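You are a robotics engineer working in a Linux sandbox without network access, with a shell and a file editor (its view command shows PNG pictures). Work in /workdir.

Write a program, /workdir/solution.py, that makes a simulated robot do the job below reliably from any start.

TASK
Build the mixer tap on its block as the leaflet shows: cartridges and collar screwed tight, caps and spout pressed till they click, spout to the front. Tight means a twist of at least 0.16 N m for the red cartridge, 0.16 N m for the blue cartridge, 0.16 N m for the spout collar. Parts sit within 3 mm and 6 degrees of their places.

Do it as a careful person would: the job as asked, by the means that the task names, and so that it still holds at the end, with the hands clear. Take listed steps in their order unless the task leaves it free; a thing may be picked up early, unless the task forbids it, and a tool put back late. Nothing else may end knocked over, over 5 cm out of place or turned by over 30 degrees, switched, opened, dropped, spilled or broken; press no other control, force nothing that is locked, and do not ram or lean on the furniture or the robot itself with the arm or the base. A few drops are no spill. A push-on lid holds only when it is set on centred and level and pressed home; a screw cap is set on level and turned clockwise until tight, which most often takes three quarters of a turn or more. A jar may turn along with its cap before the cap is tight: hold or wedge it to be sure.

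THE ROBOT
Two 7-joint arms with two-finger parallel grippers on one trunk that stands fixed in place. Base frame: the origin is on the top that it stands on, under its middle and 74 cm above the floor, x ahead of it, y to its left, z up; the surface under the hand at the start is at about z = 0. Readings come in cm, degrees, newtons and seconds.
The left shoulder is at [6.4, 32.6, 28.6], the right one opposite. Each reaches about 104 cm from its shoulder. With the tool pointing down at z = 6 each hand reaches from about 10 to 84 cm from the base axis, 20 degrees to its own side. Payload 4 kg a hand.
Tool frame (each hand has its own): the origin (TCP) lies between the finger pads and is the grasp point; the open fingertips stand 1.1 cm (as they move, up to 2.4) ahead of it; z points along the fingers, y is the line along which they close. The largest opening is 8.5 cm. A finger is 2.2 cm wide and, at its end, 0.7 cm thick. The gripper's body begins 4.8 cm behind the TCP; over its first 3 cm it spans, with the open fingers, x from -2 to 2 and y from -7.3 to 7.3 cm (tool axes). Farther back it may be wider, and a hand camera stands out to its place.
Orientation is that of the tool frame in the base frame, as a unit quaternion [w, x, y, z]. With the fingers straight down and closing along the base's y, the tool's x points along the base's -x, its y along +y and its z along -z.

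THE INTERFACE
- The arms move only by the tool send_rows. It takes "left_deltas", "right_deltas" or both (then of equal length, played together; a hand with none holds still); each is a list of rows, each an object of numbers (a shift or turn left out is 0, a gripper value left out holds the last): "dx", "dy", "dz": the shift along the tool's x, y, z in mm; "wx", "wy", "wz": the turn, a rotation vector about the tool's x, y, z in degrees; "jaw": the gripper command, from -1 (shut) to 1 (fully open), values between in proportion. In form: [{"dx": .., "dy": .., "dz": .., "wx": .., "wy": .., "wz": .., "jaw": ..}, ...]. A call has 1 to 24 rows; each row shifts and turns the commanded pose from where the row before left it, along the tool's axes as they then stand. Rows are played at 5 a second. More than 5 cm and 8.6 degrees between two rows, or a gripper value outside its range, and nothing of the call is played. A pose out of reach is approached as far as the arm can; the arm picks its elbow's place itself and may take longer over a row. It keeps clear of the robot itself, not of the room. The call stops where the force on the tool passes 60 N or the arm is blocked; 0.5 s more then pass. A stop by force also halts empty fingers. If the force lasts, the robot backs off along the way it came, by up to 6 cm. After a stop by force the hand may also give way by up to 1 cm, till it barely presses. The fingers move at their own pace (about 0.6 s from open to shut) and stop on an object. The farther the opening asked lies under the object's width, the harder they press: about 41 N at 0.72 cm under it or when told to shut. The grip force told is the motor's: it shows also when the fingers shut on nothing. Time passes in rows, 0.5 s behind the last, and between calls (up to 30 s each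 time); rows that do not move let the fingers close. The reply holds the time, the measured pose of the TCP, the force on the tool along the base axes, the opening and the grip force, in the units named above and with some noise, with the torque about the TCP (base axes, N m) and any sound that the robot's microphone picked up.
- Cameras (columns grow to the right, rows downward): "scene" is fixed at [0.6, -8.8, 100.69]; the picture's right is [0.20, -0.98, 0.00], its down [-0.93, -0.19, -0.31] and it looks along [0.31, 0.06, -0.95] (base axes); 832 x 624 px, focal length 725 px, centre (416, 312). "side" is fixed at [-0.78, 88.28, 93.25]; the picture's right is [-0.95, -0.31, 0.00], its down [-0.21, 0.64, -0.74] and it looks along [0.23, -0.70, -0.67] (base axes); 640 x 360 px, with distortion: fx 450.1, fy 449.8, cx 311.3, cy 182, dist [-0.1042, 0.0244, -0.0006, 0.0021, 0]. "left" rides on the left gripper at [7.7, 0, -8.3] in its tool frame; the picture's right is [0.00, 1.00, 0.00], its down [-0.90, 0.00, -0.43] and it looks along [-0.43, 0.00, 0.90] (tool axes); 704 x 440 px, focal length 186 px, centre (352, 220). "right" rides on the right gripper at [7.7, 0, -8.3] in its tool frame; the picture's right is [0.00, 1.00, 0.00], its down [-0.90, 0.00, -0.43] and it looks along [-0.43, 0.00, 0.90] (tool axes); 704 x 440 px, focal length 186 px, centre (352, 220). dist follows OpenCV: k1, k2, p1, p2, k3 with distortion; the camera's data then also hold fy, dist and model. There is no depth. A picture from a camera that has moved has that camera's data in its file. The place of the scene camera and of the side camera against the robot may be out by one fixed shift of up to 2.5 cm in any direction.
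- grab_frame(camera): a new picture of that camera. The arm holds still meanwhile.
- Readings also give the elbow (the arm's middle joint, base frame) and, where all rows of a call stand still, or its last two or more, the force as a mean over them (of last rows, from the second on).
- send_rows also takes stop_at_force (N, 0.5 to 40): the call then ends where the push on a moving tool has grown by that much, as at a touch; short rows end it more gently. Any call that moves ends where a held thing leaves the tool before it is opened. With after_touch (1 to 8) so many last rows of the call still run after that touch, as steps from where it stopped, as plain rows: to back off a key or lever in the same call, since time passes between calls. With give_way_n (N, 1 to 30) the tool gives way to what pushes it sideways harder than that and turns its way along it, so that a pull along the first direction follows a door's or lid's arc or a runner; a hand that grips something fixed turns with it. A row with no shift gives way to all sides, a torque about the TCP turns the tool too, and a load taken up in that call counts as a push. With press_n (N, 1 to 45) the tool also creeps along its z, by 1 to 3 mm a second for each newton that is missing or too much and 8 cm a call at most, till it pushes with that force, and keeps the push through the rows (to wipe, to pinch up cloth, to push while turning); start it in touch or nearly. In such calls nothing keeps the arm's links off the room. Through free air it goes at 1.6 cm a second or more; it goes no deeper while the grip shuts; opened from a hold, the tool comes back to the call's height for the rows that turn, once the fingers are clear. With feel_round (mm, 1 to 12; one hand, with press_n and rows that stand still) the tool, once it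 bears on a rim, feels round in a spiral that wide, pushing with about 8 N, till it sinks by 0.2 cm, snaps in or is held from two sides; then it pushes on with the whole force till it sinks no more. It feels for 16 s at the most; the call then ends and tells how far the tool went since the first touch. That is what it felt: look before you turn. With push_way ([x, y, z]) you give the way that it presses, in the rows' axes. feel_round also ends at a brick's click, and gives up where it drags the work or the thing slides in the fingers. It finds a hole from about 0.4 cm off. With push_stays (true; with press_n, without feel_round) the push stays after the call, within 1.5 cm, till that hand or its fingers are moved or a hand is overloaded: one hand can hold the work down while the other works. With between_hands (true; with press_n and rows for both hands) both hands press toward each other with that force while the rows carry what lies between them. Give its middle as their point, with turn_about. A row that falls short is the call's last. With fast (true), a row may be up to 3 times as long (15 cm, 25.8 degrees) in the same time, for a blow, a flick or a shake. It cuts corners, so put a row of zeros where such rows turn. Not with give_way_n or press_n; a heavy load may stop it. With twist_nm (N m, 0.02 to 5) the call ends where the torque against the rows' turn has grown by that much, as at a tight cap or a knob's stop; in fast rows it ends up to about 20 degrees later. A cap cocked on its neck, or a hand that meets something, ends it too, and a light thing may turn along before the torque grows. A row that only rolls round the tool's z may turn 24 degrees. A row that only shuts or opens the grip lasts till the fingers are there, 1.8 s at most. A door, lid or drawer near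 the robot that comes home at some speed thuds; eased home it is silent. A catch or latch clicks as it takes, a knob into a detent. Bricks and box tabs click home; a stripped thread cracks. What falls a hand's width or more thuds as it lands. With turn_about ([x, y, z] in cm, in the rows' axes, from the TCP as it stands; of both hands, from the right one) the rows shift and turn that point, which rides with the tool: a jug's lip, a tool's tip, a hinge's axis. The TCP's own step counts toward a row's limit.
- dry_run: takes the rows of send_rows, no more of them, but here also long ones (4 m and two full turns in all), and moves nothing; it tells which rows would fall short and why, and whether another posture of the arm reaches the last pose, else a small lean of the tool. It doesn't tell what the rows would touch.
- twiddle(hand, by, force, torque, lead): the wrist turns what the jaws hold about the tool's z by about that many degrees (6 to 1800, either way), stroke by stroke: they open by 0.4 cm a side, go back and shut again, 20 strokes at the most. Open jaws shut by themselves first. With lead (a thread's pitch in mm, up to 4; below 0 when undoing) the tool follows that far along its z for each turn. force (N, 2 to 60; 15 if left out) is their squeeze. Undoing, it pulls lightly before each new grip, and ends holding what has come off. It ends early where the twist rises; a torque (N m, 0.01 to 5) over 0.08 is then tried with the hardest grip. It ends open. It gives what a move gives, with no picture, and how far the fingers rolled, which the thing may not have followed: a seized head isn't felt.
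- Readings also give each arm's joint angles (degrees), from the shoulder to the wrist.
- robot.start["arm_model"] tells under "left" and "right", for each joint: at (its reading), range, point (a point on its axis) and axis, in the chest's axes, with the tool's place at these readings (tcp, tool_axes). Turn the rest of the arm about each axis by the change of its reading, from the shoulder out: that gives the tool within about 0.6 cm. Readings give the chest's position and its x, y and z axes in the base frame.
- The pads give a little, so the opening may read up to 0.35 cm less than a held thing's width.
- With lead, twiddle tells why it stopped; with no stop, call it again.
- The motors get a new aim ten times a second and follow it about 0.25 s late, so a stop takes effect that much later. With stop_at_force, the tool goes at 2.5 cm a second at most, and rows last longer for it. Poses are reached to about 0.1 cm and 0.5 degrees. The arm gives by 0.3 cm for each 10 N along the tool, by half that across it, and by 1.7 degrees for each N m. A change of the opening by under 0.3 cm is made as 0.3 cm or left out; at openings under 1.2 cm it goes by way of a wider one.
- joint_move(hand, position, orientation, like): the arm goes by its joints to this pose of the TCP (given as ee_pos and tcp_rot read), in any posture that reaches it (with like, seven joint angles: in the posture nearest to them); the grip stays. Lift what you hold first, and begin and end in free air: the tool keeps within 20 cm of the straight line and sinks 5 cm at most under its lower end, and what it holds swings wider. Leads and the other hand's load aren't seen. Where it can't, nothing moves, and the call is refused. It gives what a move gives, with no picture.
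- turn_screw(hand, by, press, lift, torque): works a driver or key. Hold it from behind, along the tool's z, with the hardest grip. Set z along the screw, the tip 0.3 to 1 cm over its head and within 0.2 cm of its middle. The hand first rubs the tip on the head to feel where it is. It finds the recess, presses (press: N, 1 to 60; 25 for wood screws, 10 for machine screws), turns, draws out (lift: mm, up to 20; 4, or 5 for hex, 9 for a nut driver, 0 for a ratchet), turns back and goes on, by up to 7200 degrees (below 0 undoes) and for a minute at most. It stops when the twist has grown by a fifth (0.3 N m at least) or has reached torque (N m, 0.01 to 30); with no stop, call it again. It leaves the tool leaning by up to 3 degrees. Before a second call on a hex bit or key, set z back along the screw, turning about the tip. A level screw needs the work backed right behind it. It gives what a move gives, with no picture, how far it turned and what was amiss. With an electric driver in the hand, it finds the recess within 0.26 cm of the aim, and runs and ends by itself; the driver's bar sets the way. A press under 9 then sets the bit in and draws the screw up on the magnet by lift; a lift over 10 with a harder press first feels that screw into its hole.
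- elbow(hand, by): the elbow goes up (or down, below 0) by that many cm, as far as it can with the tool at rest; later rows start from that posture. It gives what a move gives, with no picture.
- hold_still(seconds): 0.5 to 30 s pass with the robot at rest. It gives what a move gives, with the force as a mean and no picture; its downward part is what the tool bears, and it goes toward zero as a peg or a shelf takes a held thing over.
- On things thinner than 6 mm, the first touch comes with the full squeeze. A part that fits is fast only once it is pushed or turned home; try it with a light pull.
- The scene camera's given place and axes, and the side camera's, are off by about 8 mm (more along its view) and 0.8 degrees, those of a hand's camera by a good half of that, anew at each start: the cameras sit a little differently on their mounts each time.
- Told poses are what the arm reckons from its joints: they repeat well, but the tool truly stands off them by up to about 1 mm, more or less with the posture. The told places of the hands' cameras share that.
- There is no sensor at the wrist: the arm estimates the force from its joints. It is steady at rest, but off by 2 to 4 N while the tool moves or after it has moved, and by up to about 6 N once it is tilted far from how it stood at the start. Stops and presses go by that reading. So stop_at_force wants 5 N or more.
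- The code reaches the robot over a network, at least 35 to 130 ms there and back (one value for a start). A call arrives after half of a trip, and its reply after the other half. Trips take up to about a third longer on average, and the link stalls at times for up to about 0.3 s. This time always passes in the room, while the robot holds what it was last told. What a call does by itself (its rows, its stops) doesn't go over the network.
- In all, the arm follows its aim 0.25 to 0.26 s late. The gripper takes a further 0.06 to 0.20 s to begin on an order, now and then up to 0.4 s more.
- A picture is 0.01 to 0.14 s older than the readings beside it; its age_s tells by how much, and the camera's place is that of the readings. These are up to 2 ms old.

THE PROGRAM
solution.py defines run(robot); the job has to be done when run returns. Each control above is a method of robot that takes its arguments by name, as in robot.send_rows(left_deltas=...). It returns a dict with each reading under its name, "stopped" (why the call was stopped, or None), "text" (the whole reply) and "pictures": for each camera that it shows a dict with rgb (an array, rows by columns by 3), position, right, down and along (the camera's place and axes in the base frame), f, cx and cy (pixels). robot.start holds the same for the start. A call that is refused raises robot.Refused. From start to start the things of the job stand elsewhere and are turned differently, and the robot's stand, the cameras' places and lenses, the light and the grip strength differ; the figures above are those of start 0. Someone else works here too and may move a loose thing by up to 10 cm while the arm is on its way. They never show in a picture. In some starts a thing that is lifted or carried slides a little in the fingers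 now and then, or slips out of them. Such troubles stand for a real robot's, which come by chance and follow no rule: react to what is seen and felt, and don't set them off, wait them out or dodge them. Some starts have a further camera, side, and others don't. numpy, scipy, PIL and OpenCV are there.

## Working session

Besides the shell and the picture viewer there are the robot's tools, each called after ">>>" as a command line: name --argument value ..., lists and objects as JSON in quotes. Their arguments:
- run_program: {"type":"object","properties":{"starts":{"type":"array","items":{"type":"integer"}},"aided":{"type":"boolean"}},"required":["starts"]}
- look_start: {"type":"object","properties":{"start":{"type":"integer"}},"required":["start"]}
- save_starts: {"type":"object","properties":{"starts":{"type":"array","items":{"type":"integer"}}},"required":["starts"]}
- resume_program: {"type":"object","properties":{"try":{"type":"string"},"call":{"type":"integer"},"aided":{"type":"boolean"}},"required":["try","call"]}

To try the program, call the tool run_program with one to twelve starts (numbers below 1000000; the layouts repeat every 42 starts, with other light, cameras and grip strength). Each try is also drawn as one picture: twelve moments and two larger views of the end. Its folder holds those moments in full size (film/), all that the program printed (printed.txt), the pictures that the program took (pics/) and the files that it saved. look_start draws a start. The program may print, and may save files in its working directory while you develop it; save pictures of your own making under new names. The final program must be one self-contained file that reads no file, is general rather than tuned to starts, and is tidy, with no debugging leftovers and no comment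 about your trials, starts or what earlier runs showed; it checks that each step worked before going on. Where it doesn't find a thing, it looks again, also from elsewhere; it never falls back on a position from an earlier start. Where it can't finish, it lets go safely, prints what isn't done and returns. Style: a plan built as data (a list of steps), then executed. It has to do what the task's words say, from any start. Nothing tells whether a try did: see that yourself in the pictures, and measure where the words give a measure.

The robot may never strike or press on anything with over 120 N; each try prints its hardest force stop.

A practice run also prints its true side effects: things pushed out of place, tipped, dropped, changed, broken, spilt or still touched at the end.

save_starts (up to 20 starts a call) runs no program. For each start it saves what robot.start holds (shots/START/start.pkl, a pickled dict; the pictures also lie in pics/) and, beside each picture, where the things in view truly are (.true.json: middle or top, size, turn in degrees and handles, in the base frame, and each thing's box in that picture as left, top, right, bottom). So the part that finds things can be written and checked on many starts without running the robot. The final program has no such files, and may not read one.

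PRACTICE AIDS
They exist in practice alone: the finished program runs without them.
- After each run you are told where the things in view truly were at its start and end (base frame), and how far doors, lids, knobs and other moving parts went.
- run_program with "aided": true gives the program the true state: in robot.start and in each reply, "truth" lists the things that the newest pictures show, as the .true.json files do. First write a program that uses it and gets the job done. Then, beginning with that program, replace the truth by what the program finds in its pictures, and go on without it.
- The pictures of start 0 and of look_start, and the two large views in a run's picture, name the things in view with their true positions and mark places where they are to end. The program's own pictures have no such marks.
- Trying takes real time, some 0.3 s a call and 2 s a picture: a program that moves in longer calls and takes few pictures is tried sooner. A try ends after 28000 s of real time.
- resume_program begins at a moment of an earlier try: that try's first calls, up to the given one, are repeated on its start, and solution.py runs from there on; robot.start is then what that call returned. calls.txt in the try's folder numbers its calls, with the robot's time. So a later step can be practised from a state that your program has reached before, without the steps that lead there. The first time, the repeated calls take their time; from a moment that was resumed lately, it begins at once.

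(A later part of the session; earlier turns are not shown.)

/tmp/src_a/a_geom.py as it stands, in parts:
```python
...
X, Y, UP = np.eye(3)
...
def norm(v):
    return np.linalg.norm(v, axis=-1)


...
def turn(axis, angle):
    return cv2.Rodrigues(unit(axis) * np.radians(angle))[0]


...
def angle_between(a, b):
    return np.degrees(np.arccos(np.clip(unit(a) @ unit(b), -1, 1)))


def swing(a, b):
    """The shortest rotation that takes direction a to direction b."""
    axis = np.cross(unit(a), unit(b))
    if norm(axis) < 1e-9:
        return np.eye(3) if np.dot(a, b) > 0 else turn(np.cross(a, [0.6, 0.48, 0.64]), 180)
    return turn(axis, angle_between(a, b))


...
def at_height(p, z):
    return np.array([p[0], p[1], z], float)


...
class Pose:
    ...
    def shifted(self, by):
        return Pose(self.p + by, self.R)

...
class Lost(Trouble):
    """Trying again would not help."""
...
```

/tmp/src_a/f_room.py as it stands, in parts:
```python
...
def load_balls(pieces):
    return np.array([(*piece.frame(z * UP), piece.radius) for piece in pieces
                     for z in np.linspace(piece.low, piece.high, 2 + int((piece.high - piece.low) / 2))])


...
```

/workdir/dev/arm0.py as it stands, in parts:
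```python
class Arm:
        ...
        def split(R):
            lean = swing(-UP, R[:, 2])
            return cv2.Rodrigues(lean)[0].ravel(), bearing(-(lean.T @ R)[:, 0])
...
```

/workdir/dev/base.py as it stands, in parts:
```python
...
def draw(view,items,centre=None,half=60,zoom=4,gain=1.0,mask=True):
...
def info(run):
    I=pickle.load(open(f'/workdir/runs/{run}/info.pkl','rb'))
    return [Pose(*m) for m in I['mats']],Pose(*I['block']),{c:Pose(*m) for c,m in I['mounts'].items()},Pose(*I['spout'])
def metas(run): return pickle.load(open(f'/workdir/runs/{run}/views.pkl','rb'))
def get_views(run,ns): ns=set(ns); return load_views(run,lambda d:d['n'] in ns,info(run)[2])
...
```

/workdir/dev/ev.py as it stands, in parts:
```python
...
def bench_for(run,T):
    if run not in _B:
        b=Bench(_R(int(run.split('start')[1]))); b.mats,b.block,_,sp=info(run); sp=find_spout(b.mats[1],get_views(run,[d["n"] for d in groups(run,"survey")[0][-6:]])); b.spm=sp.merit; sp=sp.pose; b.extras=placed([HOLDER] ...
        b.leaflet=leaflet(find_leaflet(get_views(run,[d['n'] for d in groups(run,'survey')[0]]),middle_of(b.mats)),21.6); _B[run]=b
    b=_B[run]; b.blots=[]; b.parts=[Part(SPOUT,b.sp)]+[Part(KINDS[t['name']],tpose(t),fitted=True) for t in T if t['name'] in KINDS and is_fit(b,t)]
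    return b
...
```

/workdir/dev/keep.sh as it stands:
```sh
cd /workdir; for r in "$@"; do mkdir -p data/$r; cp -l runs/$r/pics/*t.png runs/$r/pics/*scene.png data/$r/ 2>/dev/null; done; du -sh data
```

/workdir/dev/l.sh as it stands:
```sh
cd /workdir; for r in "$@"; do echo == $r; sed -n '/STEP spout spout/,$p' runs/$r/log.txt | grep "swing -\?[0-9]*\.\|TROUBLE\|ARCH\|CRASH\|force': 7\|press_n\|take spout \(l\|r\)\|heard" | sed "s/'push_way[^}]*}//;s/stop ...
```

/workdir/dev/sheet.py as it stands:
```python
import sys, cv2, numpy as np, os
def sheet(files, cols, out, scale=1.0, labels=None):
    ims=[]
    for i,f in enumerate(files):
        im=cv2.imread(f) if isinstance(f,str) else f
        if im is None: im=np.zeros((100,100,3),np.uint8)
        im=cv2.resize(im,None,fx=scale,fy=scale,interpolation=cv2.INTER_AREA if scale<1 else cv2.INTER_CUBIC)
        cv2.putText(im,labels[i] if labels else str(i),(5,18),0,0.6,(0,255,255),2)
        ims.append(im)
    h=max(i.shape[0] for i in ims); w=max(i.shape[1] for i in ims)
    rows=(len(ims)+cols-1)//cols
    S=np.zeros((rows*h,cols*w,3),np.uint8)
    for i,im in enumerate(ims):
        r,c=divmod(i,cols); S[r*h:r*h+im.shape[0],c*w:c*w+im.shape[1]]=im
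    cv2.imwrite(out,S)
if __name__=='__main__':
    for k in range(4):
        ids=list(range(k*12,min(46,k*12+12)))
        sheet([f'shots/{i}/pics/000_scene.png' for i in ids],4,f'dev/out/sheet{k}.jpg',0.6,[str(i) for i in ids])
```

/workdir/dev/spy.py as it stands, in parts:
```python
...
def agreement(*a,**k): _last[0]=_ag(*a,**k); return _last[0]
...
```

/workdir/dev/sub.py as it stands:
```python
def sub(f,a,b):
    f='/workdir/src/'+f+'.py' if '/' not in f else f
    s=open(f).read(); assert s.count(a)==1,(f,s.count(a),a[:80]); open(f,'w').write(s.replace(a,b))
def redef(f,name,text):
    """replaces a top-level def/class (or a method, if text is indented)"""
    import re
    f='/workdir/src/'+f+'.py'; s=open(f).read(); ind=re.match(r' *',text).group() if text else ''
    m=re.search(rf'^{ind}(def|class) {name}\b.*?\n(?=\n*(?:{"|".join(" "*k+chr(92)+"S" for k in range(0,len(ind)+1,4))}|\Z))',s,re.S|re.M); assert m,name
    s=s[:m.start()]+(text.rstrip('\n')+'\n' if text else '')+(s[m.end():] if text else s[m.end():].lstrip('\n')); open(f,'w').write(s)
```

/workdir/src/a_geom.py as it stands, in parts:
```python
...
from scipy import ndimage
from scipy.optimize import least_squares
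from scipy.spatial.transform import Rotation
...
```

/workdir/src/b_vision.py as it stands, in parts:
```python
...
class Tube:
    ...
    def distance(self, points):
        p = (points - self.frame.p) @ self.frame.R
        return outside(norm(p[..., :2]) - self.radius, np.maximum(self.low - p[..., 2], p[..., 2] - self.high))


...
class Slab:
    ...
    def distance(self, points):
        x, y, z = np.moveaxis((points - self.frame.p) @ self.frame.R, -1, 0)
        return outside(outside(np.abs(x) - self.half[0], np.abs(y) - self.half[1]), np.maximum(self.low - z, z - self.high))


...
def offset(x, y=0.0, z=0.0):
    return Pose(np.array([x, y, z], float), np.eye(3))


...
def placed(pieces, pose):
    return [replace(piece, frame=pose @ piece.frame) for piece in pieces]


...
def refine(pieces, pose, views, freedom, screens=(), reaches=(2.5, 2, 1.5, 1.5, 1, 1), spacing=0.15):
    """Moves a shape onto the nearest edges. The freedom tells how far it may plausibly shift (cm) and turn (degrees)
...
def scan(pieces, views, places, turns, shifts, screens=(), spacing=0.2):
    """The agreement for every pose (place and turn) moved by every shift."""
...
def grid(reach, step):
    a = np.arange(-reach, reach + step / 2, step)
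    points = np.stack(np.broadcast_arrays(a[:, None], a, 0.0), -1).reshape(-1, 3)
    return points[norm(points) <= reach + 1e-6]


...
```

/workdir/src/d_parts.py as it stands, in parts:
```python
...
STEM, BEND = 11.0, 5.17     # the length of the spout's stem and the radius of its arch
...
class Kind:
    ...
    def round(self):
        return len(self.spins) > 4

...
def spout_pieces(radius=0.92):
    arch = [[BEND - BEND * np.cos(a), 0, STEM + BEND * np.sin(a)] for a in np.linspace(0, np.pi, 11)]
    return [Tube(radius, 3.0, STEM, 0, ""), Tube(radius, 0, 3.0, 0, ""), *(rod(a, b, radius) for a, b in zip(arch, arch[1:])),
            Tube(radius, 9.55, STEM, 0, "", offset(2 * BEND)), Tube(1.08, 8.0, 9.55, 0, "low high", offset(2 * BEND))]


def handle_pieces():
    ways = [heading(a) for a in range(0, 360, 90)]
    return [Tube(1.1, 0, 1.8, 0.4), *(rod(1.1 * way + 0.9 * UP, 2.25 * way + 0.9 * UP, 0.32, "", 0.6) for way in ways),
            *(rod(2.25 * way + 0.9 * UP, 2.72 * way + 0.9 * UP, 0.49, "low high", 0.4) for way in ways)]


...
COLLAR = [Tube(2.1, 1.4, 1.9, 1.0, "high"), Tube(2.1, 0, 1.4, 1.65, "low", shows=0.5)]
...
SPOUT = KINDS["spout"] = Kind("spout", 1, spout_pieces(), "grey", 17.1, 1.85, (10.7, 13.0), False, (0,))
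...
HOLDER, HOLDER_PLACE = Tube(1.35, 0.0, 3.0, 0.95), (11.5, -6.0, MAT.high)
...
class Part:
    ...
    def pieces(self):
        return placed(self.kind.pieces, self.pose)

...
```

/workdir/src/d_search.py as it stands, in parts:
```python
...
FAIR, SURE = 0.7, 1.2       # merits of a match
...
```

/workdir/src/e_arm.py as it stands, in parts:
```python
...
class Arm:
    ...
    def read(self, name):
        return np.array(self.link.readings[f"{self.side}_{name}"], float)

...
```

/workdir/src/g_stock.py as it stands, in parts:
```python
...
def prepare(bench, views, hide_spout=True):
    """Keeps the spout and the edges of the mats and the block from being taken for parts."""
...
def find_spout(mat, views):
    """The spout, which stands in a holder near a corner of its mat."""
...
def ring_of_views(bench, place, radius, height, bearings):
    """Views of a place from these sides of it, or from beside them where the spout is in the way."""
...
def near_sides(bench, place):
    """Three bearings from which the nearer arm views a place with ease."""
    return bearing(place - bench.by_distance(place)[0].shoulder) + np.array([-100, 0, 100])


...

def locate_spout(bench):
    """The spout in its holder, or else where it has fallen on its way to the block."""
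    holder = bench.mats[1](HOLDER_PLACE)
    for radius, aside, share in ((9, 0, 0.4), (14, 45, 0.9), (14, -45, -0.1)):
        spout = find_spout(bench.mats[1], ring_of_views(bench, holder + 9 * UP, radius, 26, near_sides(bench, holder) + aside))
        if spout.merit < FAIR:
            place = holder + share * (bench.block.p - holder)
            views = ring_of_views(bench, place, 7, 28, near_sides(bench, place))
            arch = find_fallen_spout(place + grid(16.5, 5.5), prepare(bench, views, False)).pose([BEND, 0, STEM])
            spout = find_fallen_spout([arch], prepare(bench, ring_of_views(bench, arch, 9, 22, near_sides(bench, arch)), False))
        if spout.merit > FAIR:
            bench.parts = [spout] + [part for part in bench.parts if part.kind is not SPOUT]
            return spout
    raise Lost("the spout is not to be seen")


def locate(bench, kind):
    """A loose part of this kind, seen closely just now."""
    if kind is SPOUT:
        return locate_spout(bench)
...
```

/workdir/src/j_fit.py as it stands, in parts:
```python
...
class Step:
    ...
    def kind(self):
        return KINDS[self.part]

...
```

```bash
cd /workdir; sh dev/keep.sh 049_start33 049_start34 049_start36 049_start38 049_start39 049_start43; N=9 sh dev/l.sh 049_start33 049_start34 049_start36 049_start38 049_start39 | cut -c1-90; sed -n '/STEP spout spout/,$p' runs/049_start43/log.txt | grep -v "pic\|joint" | cut -c1-170 | head -24
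```

```text
3.0G	data
== 049_start33
take spout right [ 47.59 -39.63   9.55] tilt 0 tool 0 hold [ 0.    0.   13.14] cost 0.1 | 
785 r f [47.55, -39.61, 14.17] F [0.0, 0.3, -0.8] o 3.16 0 
  swing 0.2 was 0.0 0s
805 r f [21.69, -6.84, 18.34] F [1.8, 0.7, -1.8] o 1.79 39 STOP
806 r f [21.7, -6.83, 18.33] F [2.7, 0.8, -0.2] o 1.79 38 STOP
808 r press_n': 18,  [21.69, -6.86, 18.27] F [1.5, -1.7, 17.3] o 1.79 39 
809 r press_n': 28,  [21.36, -6.97, 18.04] F [-5.0, -6.3, 27.6] o 1.79 39  heard: snap
== 049_start34
take spout right [ 43.52 -45.4    9.55] tilt 0 tool 0 hold [ 0.    0.   13.14] cost 0.1 | 
817 r f [43.54, -45.39, 14.1] F [0.5, 1.1, 0.8] o 3.18 0 
  swing 0.0 was 0.0 0s
833 r f [31.09, -7.78, 19.37] F [1.1, 0.7, -3.9] o 1.81 26 STOP
834 r f [31.16, -7.74, 19.21] F [0.4, 0.7, -2.3] o 1.81 26 STOP
835 r f [31.12, -7.7, 19.03] F [1.5, 1.6, -0.5] o 1.81 26 STOP
836 r f [31.12, -7.75, 19.01] F [1.3, 1.1, 0.8] o 1.81 26 STOP
837 r press_n': 15,  [31.16, -7.71, 18.35] F [-0.1, 0.7, 9.3] o 1.81 26 
839 r press_n': 18,  [31.12, -7.43, 18.2] F [-0.6, 4.7, 17.0] o 1.81 26  heard: snap
== 049_start36
take spout right [ 48.33 -44.26   9.55] tilt 0 tool 0 hold [ 0.    0.   13.14] cost 0.2 | 
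855 r f [48.33, -44.23, 14.11] F [2.1, -1.6, 0.3] o 3.17 0 
  swing 0.6 was 0.0 0s
875 r f [33.51, -8.29, 18.38] F [1.1, -0.2, 0.9] o 1.8 39 STOP
876 r f [33.53, -8.27, 18.38] F [2.3, 0.0, 0.5] o 1.8 38 STOP
878 r press_n': 18,  [33.5, -8.41, 18.24] F [-1.3, -5.1, 17.2] o 1.8 38  heard: snap
== 049_start38
take spout right [ 40.64 -33.66   9.55] tilt 0 tool 0 hold [ 0.    0.   13.14] cost 0.3 | 
777 r f [40.64, -33.64, 14.1] F [1.1, 0.4, 1.1] o 3.12 0 
  swing 0.0 was 0.0 0s
794 r f [31.55, 3.01, 18.3] F [0.8, 1.6, 1.0] o 1.79 26 STOP
795 r f [31.55, 3.01, 18.29] F [1.1, 1.3, 1.7] o 1.79 26 STOP
797 r press_n': 18,  [31.59, 3.11, 18.24] F [0.4, -1.7, 17.6] o 1.79 26 
798 r press_n': 28,  [31.77, 3.26, 17.85] F [-0.1, -0.3, 22.0] o 1.79 27 
  ARCH
807 r f [26.73, 0.86, 24.68] F [0.7, 1.6, 1.8] o 0.0 28 STOP
== 049_start39
take spout right [ 39.68 -48.84   9.55] tilt 0 tool 0 hold [ 0.    0.   13.14] cost 0.2 | 
959 r f [39.63, -48.82, 14.16] F [-0.3, -1.3, 1.4] o 3.16 0 
  swing -0.4 was 0.0 0s
976 r f [32.07, -12.04, 18.29] F [-0.9, -0.2, 1.7] o 1.79 41 STOP
977 r f [32.07, -12.03, 18.29] F [-0.9, 0.2, 1.9] o 1.79 41 STOP
979 r press_n': 18,  [32.16, -12.07, 18.25] F [-2.6, -0.2, 15.2] o 1.79 42 
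980 r press_n': 28,  [32.36, -11.85, 18.14] F [-1.3, -1.5, 27.2] o 1.79 42  heard: snap
STEP spout spout t 1847.5 cpu 146
974 r send_  t 1861.0 [50.96, -52.74, 22.27] F [-1.0, -0.4, -1.5] Tz 0.11 o 1.52 0 
976 r send_  t 1865.8 [41.49, -36.3, 17.68] F [-0.4, -0.5, 0.2] Tz 0.32 o 1.52 0 
spout [ 48.19 -45.22   1.  ] 0.0 -180.2 1.11
take spout right [ 48.19 -45.22   9.55] tilt 0 tool 0 hold [ 0.    0.   13.14] cost 0.2 | true None
978 r send_  t 1868.4 [41.46, -36.3, 19.22] F [-0.1, -0.3, -0.4] Tz -0.03 o 1.52 0 
980 r send_  t 1871.0 [48.2, -45.22, 22.3] F [-0.1, 0.0, 1.0] Tz 0.06 o 3.12 0 
  sighted [-0.12  0.  ] 0.5
982 r send_ {'stop_at_force': 7} t 1876.4 [48.17, -45.18, 14.17] F [0.0, -0.2, 0.0] Tz 0.0 o 3.12 0 
983 r send_  t 1877.6 [48.18, -45.18, 14.16] F [0.2, -0.3, 0.1] Tz -0.02 o 1.8 30 
984 r send_  t 1880.0 [48.18, -45.22, 22.39] F [1.8, -0.6, -1.6] Tz -0.04 o 1.8 30 
985 r send_  t 1880.8 [48.16, -45.2, 25.37] F [0.0, -0.4, -1.1] Tz 0.03 o 1.8 30 
TROUBLE in line_up : the spout has slipped
STEP spout spout t 1884.5 cpu 148
987 r send_  t 1885.7 [46.38, -30.8, 25.77] F [0.9, 0.3, -2.3] Tz 0.12 o 2.6 0 
988 r send_  t 1886.5 [46.3, -30.82, 26.96] F [-0.2, -0.2, -1.5] Tz -0.04 o 2.6 0 
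989 r send_  t 1887.4 [46.32, -30.85, 26.97] F [-0.2, -0.2, -1.5] Tz -0.06 o 1.52 0 
LOOK AROUND [ 46.36 -30.76  25.78]
stock 997 0s blots 5
spout [ 43.56 -12.78   1.6 ] 86.2 -89.9 0.96
REARRANGE spout
TROUBLE in rearrange : there is no way to take the spout
STEP spout spout t 1927.2 cpu 173
spout [ 43.43 -12.72   0.71] 89.0 -88.5 1.04
```

View /workdir/runs/049_start43/film.png

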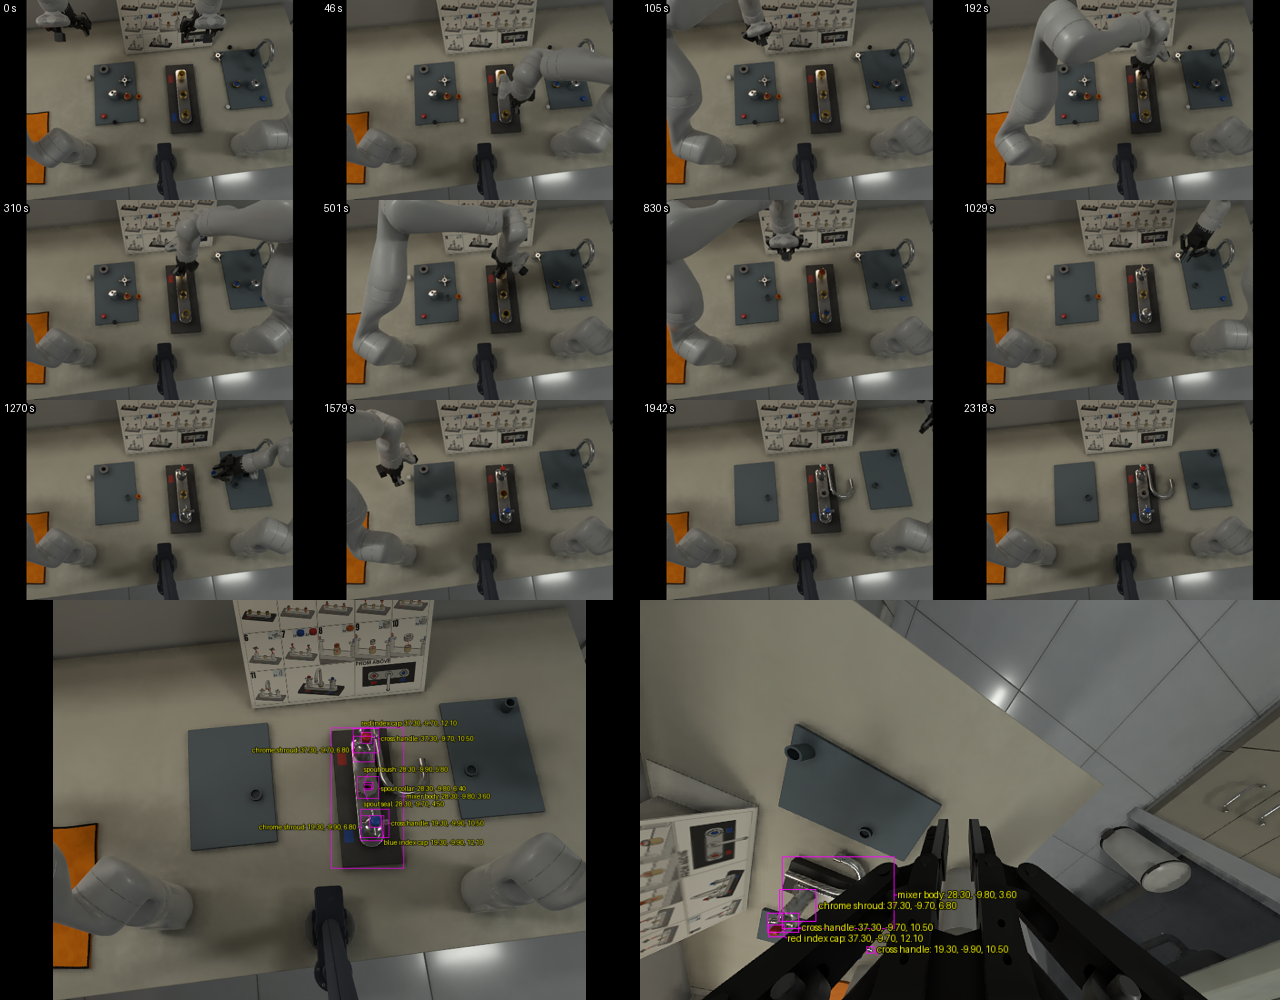

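```bash
cd /workdir && cat src/d_search.py | sed -n '/^def find_spout/,$p'; grep -n "^MAT\|^BODY" -A2 src/c_station.py | cut -c1-220; cat dev/e26.py dev/e25.py | cut -c1-250; sed -n '/^def prepare/,/^def take_stock/p;/^def ring_of_views/,/^def inspect/p;/^def locate(/,$p' src/g_stock.py
```

```text
7:MAT = Slab((14.45, 9.45), 0.0, 1.0)
8-PLATE = Slab((16.0, 6.5), 0.0, 1.6)
9-SOCKETS = {"red": np.array([-9.0, 0, 7.2]), "spout": np.array([0.0, 0, 6.6]), "blue": np.array([9.0, 0, 7.2])}
--
11:BODY = [PLATE, Slab((11.6, 2.6), 1.6, 4.0), *(replace(RINGS[name], frame=offset(*rim)) for name, rim in SOCKETS.items())]
12-LABELS = [Slab((1.85, 1.08), 1.6, 1.6, offset(x, -4.6)) for x in (-9, 9)]
13-MARKS = [PLATE, *BODY[2:], *LABELS]
exec(open('/workdir/dev/ev.py').read())
rng=np.random.default_rng(1)
for run in ('035_start37','034_start45','037_start10'):
    b=bench_for(run,[]); b.working=b.arms if '45' not in run else b.arms[1:]
    for a in b.arms: a.block=b.block
    fit=[Part(s.kind,s.place(a,0,s.home),fitted=True) for s in PLAN[:-1]]
    for k in range(6):
        h=b.mats[1](HOLDER_PLACE); c=h+rng.uniform(0,.55)*(b.block.p-h)
        p=Part(SPOUT,Pose(at_height(c,1.92),turn(UP,rng.uniform(0,360))@turn(X,rng.choice([90,-90])))@offset(-4,0,-10)); b.parts=[p]+fit; t=time.time()
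        g=best_grip(b,p,[q for q in range(-170,181,10) if abs(abs(q)-90)<46],False,lambda a,h:landing(b,a,p,h,[],True))
        L=g and landing(b,g.arm,p,g.hold,[],True)
        print(run,g and (g.arm.side,round(g.cost,1),round(angle_between(g.tool.axis,-UP)),round(angle_between(L.axis,-UP)),round(wrap(bearing((L@g.hold).R[:,0])-bearing(b.mats[1].R[:,0])-180))),round(time.time()-t,1))
exec(open('/workdir/dev/ev.py').read())
for run in sorted(d for d in os.listdir('data') if d in('035_start37','037_start70','037_start10')):
    D=[d['n'] for d in metas(run) if d['tag']=='spout']; mats=info(run)[0]
    for k in range(0,min(len(D),9),3):
        V=get_views(run,D[k:k+3]); print(run[9:],D[k],round(find_spout(mats[1],V).merit,2),end=' ')
        if run=='035_start37' or run[-1]=='0':
            t=time.process_time(); q=find_fallen_spout(mats[1](HOLDER_PLACE)+grid(16.5,5.5),V); print('fallen',round(q.merit,2),q.pose.p,round(q.tilt),f'{time.process_time()-t:.0f}s')
            if k==3: cv2.imwrite('dev/out/a.png',np.hstack([draw(v,[(SPOUT.pieces,q.pose)],q.pose([4,0,9]),(95,95),2.5,1.3,False) for v in V]))
def prepare(bench, views, hide_spout=True):
    """Keeps the spout and the edges of the mats and the block from being taken for parts."""
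    for view in views:
        for slab in bench.surfaces[:3]:
            view.discount(slab)
        for piece in (piece for part in bench.parts if hide_spout and part.kind is SPOUT and not part.held for piece in part.pieces):
            view.hide(piece.corners(), 3)
    return views


def seen_again(bench, part, views):
    """The part as these views show it, at or right beside its last place."""
    views = best_views(views, part.middle)
    if not views:
        return replace(part, merit=0.0)
    screens = near(backdrop(bench, but=part), part.middle, 12)
    shifts = grid(0.6, 0.1)
    scores = scan(part.kind.pieces, views, part.pose.p[None], part.pose.R[None], shifts, screens)[0]
    return max(settle(part.kind, part.pose.shifted(shifts[scores.argmax()]), views, screens, floors_about(bench, part.middle)),
               key=lambda found: found.merit, default=replace(part, merit=0.0))


def take_stock(bench, views, area, doubted=lambda points: False):
def ring_of_views(bench, place, radius, height, bearings):
    """Views of a place from these sides of it, or from beside them where the spout is in the way."""
    tall = [piece for part in bench.parts if part.kind is SPOUT and norm((part.pose.p - place)[:2]) > 1 for piece in part.pieces]
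    patch, views = place + grid(2.5, 1.25), []
    for side in bearings:
        eyes = [at_height(place + radius * heading(side + aside), height) for aside in (0, 25, -25, 50, -50)]
        eye = min(eyes, key=lambda eye: sum(piece.blocks(patch, eye + rise * UP).any() for piece in tall for rise in (0, 7)))
        views += bench.look_from(bench.by_distance(place), eye, place)
    return views


def near_sides(bench, place):
    """Three bearings from which the nearer arm views a place with ease."""
    return bearing(place - bench.by_distance(place)[0].shoulder) + np.array([-100, 0, 100])


def inspect(bench, place):
def locate(bench, kind):
    """A loose part of this kind, seen closely just now."""
    if kind is SPOUT:
        return locate_spout(bench)
    for place in leads(bench, kind):
        def lying_there():
            return [part for part in bench.loose if part.kind is kind and around(place, 4)(part.middle)]

        expected = lying_there()
        views = inspect(bench, place)
        found = [part for part in lying_there() if part not in expected]
        if found:
            return pin_down(bench, max(found, key=lambda part: part.merit), views)
        if expected:
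            look_around(bench, place)
    raise Lost(f"no {kind.name} is to be seen")
```

```bash
cd /workdir && grep -l "def find_fallen_spout" src/*; sed -n '/^def find_spout/,/^def [a-eg-z]/p' src/*.py | head -60; grep -n "spout \[\|TROUBLE" runs/041_start26/log.txt | tail -12 | cut -c1-150; python3 - <<'E'
exec(open('/workdir/dev/ev.py').read())
for run in ('041_start26','049_start43','040_start13','040_start19','040_start24','041_start29','041_start31'):
    M=[d for d in metas(run) if d['tag']=='spout']; print(run,[d['n'] for d in M][:60][-27:])
    print('  ',[(t['centre'],t['tilt'],t['yaw']) for d in metas(run)[-30:] for t in d['truth'] or [] if 'swan' in t['name']][-1:])
E
```

```text
src/g_stock.py
def find_spout(mat, views):
    """The spout, which stands in a holder near a corner of its mat."""
    pieces, foot, shifts = SPOUT.pieces + [HOLDER], mat(HOLDER_PLACE), grid(0.3, 0.1)
    turns = np.array([mat.R @ turn(UP, spin) for spin in range(0, 360, 4)])
    scores = scan(pieces, views, np.tile(foot, (len(turns), 1)), turns, shifts, spacing=0.3)
    k, cell = np.unravel_index(scores.argmax(), scores.shape)
    poses = [refine(pieces, Pose(start, turns[k]), views, (0.05, 0.05, 0, 0, 0, 3), reaches=(reach, 0.7 * reach, 2, 1.5, 1.2), spacing=0.25)
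             for start, reach in itertools.product((foot, foot + shifts[cell]), (2.5, 5))]
    return max((Part(SPOUT, pose, 5 * agreement(SPOUT.pieces, pose, views)) for pose in poses), key=lambda part: part.merit)


def find_fallen_spout(places, views):
    """The spout where it lies: first the middle of its arch, near one of these places, and then the way in which its stem points.
    Thinner copies of it stand for the streaks of light along it."""
    def likeliest(shapes, middle, reach, step, sides):
        turns = np.array([turn(UP, yaw) @ turn(X, side) for yaw in range(0, 360, step) for side in sides])
        shifts = np.vstack([grid(reach, 0.12) + z * UP for z in (0.92, 1.42, 1.92)]) - middle[2] * UP
        scores = sum(scan(pieces, views, np.tile(middle, (len(turns), 1)), turns, shifts, spacing=0.3) for pieces in shapes)
        k, cell = np.unravel_index(scores.argmax(), scores.shape)
        return scores.max(), Pose(middle + shifts[cell], turns[k])

    whole, *thinner = (placed(spout_pieces(radius), offset(-BEND, 0, -STEM)) for radius in (0.92, 0.45, 0.15))
    arches = sorted((likeliest([whole[2:]], at_height(place, 1.4), 4, 30, (90,)) for place in places), key=lambda arch: -arch[0])
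    _, pose = max((likeliest([whole, *thinner], arch.p, 1.5, 3, (90, -90)) for _, arch in arches[:2]), key=lambda found: found[0])
    pose = refine(whole, pose, views, (0.1, 0.1, 0.1, 2, 2, 2), reaches=(3, 2, 2, 1.5, 1))
    return Part(SPOUT, pose @ whole[0].frame, 3 * agreement(whole, pose, views))


def view_mats(bench, wider):
78:SURVEYED spout [ 39.84 -46.97   1.  ] 2.18 180 27s
745:TROUBLE in take : the red index cap has slipped
900:TROUBLE in line_up : the spout seal has slipped
954:TROUBLE in drop_in : the spout seal does not go into the bore
1164:spout [ 39.97 -46.97   1.  ] 0.0 179.8 1.21
1176:TROUBLE in line_up : the spout has slipped
1209:spout [ 40.9  -23.82   0.37] 87.2 -73.9 0.87
1250:spout [ 39.94 -46.93   1.  ] 0.0 63.0 0.9
1262:TROUBLE in line_up : the spout has slipped
1338:TROUBLE in locate_spout : the spout is not to be seen
041_start26 [1050, 1072, 1074, 1076, 1078, 1080, 1082, 1084, 1086, 1090, 1094, 1096, 1098, 1100, 1102, 1104, 1106, 1110, 1114, 1117, 1119, 1121, 1123, 1125, 1127, 1129, 1131]
   []
049_start43 [1059, 1061, 1063, 1065, 1067, 1069, 1071, 1073, 1075, 1077, 1079, 1081, 1083, 1085, 1087, 1089, 1091, 1093, 1095, 1097, 1099, 1101, 1103, 1105, 1107, 1109, 1111]
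   []
040_start13 [906, 908, 910, 912, 914, 916, 920, 922, 924, 926, 928, 930, 932, 937, 939, 941, 944, 946, 948, 950, 952, 954, 956, 958, 989, 991, 995]
   []
040_start19 [941, 943, 947, 970, 972, 974, 976, 978, 980, 982, 984, 986, 1000, 1002, 1004, 1006, 1008, 1010, 1012, 1014, 1016, 1043, 1047, 1051]
   []
040_start24 [799, 801, 803, 805, 807, 811, 814, 816, 818, 820, 822, 824, 826, 828, 832, 835, 837, 839, 841, 843, 845, 847, 849, 851, 875, 877, 879]
   []
041_start29 [1205, 1207, 1209, 1211, 1213, 1215, 1217, 1219, 1221, 1223, 1225, 1227, 1229, 1231, 1233, 1235, 1237, 1239, 1241, 1243, 1245, 1247, 1249, 1251, 1253, 1255, 1257]
   []
041_start31 [917, 919, 923]
   []
```

```bash
cd /workdir && cat > dev/e32.py <<'E'
exec(open('/workdir/dev/base.py').read())
run='049_start43'; B=info(run)[1]
M=[d for d in metas(run) if d['tag'] in('after cross handle','after red index cap','after spout collar')]
V=get_views(run,[d['n'] for d in M])
ims=[draw(v,[(handle_pieces()[1:],B@offset(-9,0,9.6))],B([-9,0,10]),(60,60),2.5,mask=False) for v in V]
run='041_start26'; B=info(run)[1]
V=get_views(run,[1096,1098,1100,1102])
im2=[draw(v,[],B([5,0,5]),(120,120),1.25,mask=False) for v in V]
cv2.imwrite('/tmp/a.png',np.vstack([np.hstack(ims[:4]),np.hstack(im2)]))
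E
python3 dev/e32.py
```

```text
(no output)
```

View /tmp/a.png

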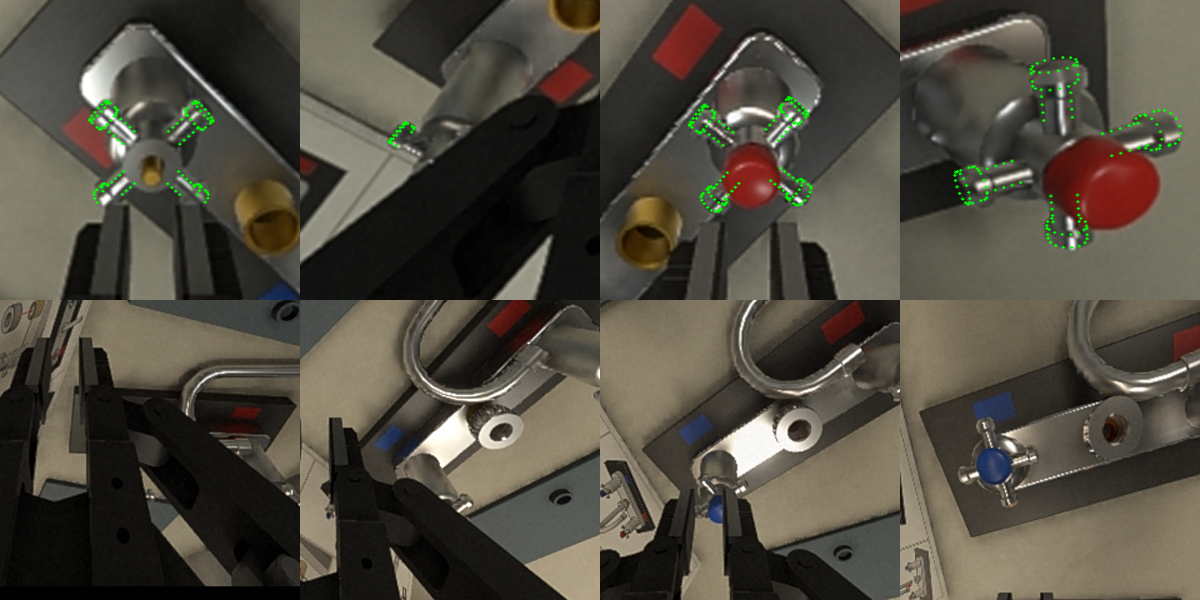

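```bash
cd /workdir && cp -r src /tmp/src_049 && cat > /tmp/p.py <<'E'
exec(open('/workdir/dev/sub.py').read())
redef('g_stock','find_fallen_spout','''def at_rest(pieces, pose, ground):
    """The pose in which a flat thing comes to lie when it is lowered onto the ground in this level pose."""
    balls = load_balls(placed(pieces, pose))
    points, radii = balls[:, :3] * [1, 1, 0], balls[:, 3]
    heights = [radii]
    for solid in ground:
        top = solid.frame(solid.high * UP)[2]
        beside = np.maximum(solid.distance(points + (top - 0.01) * UP), 0)
        heights.append((beside < 0.7 * radii) * (top + np.sqrt(np.abs(radii ** 2 - beside ** 2))))
    rows = points - at_height(pose.p, -1)
    dx, dy, z = linprog(rows.mean(0), -rows, -np.max(heights, axis=0), bounds=(None, None)).x
    return Pose(at_height(pose.p, z), swing(UP, [-dx, -dy, 1]) @ pose.R)


def find_fallen_spout(places, views, ground):
    """The spout where it lies: first the middle of its arch, near one of these places, and then the way in which its stem points.
    Thinner copies of it stand for the streaks of light along it."""
    def likeliest(shapes, middle, reach, lies, rises=(0,)):
        poses = [at_rest(whole, Pose(middle, turn(UP, yaw) @ turn(X, side)), ground) for yaw, side in lies]
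        shifts = np.vstack([grid(reach, 0.12) + rise * UP for rise in rises])
        scores = sum(scan(pieces, views, np.array([pose.p for pose in poses]), np.array([pose.R for pose in poses]), shifts, spacing=0.4) for pieces in shapes)
        k, cell = np.unravel_index(scores.argmax(), scores.shape)
        return scores.max(), poses[k].shifted(shifts[cell]), lies[k]

    def best(found, count):
        return sorted(found, key=lambda each: -each[0])[:count]

    whole, *thinner = (placed(spout_pieces(radius), offset(-BEND, 0, -STEM)) for radius in (0.92, 0.45, 0.15))
    found = [likeliest([whole[2:]], place, 4, [(yaw, 90) for yaw in range(0, 360, 30)], (-0.8, 0, 0.8)) for place in places]
    found = [likeliest([whole, thinner[0]], pose.p, 1.5, [(yaw, side) for yaw in range(0, 360, 5)]) for _, pose, _ in best(found, 3) for side in (90, -90)]
    for reach in (1.0, 0.4):
        found = [likeliest([whole, *thinner], pose.p + start, reach, [(yaw + by, side) for by in range(-6, 7, 2)])
                 for _, pose, (yaw, side) in best(found, 2) for start in grid(reach, reach)]
    pose = refine(whole, best(found, 1)[0][1], views, (0.1, 0.1, 0.02, 0.2, 0.2, 1), reaches=(2, 1.5, 1))
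    return Part(SPOUT, pose @ whole[0].frame, 3 * agreement(whole, pose, views))
''')
redef('g_stock','locate_spout','''def locate_spout(bench):
    """The spout in its holder, or else where it was laid down or has fallen on its way to the block."""
    def lying_near(place, radius, height, reach):
        views = ring_of_views(bench, place, radius, height, near_sides(bench, place) + bench.dice.uniform(-30, 30))
        return find_fallen_spout(place + grid(reach, 5.5), prepare(bench, views, False), ground)

    holder = bench.mats[1](HOLDER_PLACE)
    ground = bench.surfaces + bench.extras + [part.pieces[0] for part in bench.parts if part.kind.pieces is COLLAR]
    places = [part.pose([BEND, 0, STEM]) for part in bench.parts if part.kind is SPOUT and part.tilt > 3]
    places += [holder + share * (bench.block.p - holder) for share in (0.4, 0.9, -0.1, 1.4)]
    for place, (radius, aside) in zip(places, itertools.cycle(((9, 0), (14, 45), (14, -45)))):
        spout = find_spout(bench.mats[1], ring_of_views(bench, holder + 9 * UP, radius, 26, near_sides(bench, holder) + aside))
        if spout.merit < FAIR:
            spout = lying_near(lying_near(place, 7, 28, 16.5).pose([BEND, 0, STEM]), 9, 22, 0)
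        if spout.merit > FAIR:
            bench.parts = [spout] + [part for part in bench.parts if part.kind is not SPOUT]
            return spout
    raise Lost("the spout is not to be seen")
''')
sub('a_geom','import least_squares','import least_squares, linprog')
E
python3 /tmp/p.py; grep -n "^FAIR\|^SURE\|FAIR, " src/*.py | head -3; cat > dev/e33.py <<'E'
exec(open('/workdir/dev/ev.py').read())
ims=[]
for a in sys.argv[2:]:
    run,n=a.split(':'); n=int(n); b=bench_for(run,[]); D=[d['n'] for d in metas(run) if d['tag']=='spout' and d['n']>=n][:3]; V=prepare(b,get_views(run,D),False)
    G=b.surfaces+b.extras+placed(COLLAR[:1],b.block@offset(0,0,5.4)); c=at_height(np.mean([v.eye for v in V],0),0); t=time.process_time()
    q=find_fallen_spout(c+grid(16.5,5.5),V,G); print(a,round(q.merit,2),q.pose.p,'lean',round(90-abs(90-angle_between(q.pose.R[:,1],UP))),'off',norm((q.pose([BEND,0,STEM])-c)[:2]).round(),f'{time.process_time()-t:.0f}s',flush=True)
    ims.append(np.vstack([draw(v,[(SPOUT.pieces,q.pose)],q.pose([4,0,9]),(100,100),1.5,1.3,False) for v in (V[0],V[2])]))
cv2.imwrite(sys.argv[1],np.hstack(ims))
E
grep -m9 "pic spout" <(sed -n '/stock 997/,$p' runs/049_start43/log.txt) | cut -d' ' -f1 | xargs
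(python3 dev/e33.py /tmp/a.png 041_start26:1078 041_start26:1098 041_start26:1104 049_start43:1005 049_start43:1107 > /tmp/a.txt 2>&1 & python3 dev/e33.py /tmp/b.png 040_start13:954 040_start13:908 040_start19:976 040_start24:805 040_start24:847 > /tmp/b.txt 2>&1; wait; cat /tmp/a.txt /tmp/b.txt | tail -20; python3 -c "
import cv2,numpy as np
cv2.imwrite('/tmp/a.png',np.vstack([cv2.imread('/tmp/a.png'),cv2.imread('/tmp/b.png')]))")
```

```text
src/d_search.py:8:FAIR, SURE = 0.7, 1.2       # merits of a match
999 1001 1003 1005 1007 1009 1011 1013 1015
041_start26:1078 1.7 [ 18.21 -27.25   1.03] lean 23 off 16.0 13s
041_start26:1098 1.0 [ 17.9  -26.93   1.12] lean 23 off 8.0 18s
041_start26:1104 0.93 [ 17.87 -26.87   1.12] lean 23 off 4.0 20s
049_start43:1005 1.3 [ 43.38 -13.49   2.54] lean 9 off 15.0 16s
049_start43:1107 0.25 [ 35.5  -49.68   0.93] lean 5 off 3.0 18s
040_start13:954 0.83 [ 65.8  -62.03   0.94] lean 1 off 6.0 16s
040_start13:908 0.67 [ 35.53 -20.83   2.83] lean 14 off 19.0 16s
040_start19:976 1.24 [ 41.56 -26.33   0.99] lean 11 off 9.0 14s
040_start24:805 0.51 [55.47  2.08  0.88] lean 1 off 19.0 16s
040_start24:847 1.16 [ 32.15 -68.89   0.95] lean 1 off 2.0 20s
```

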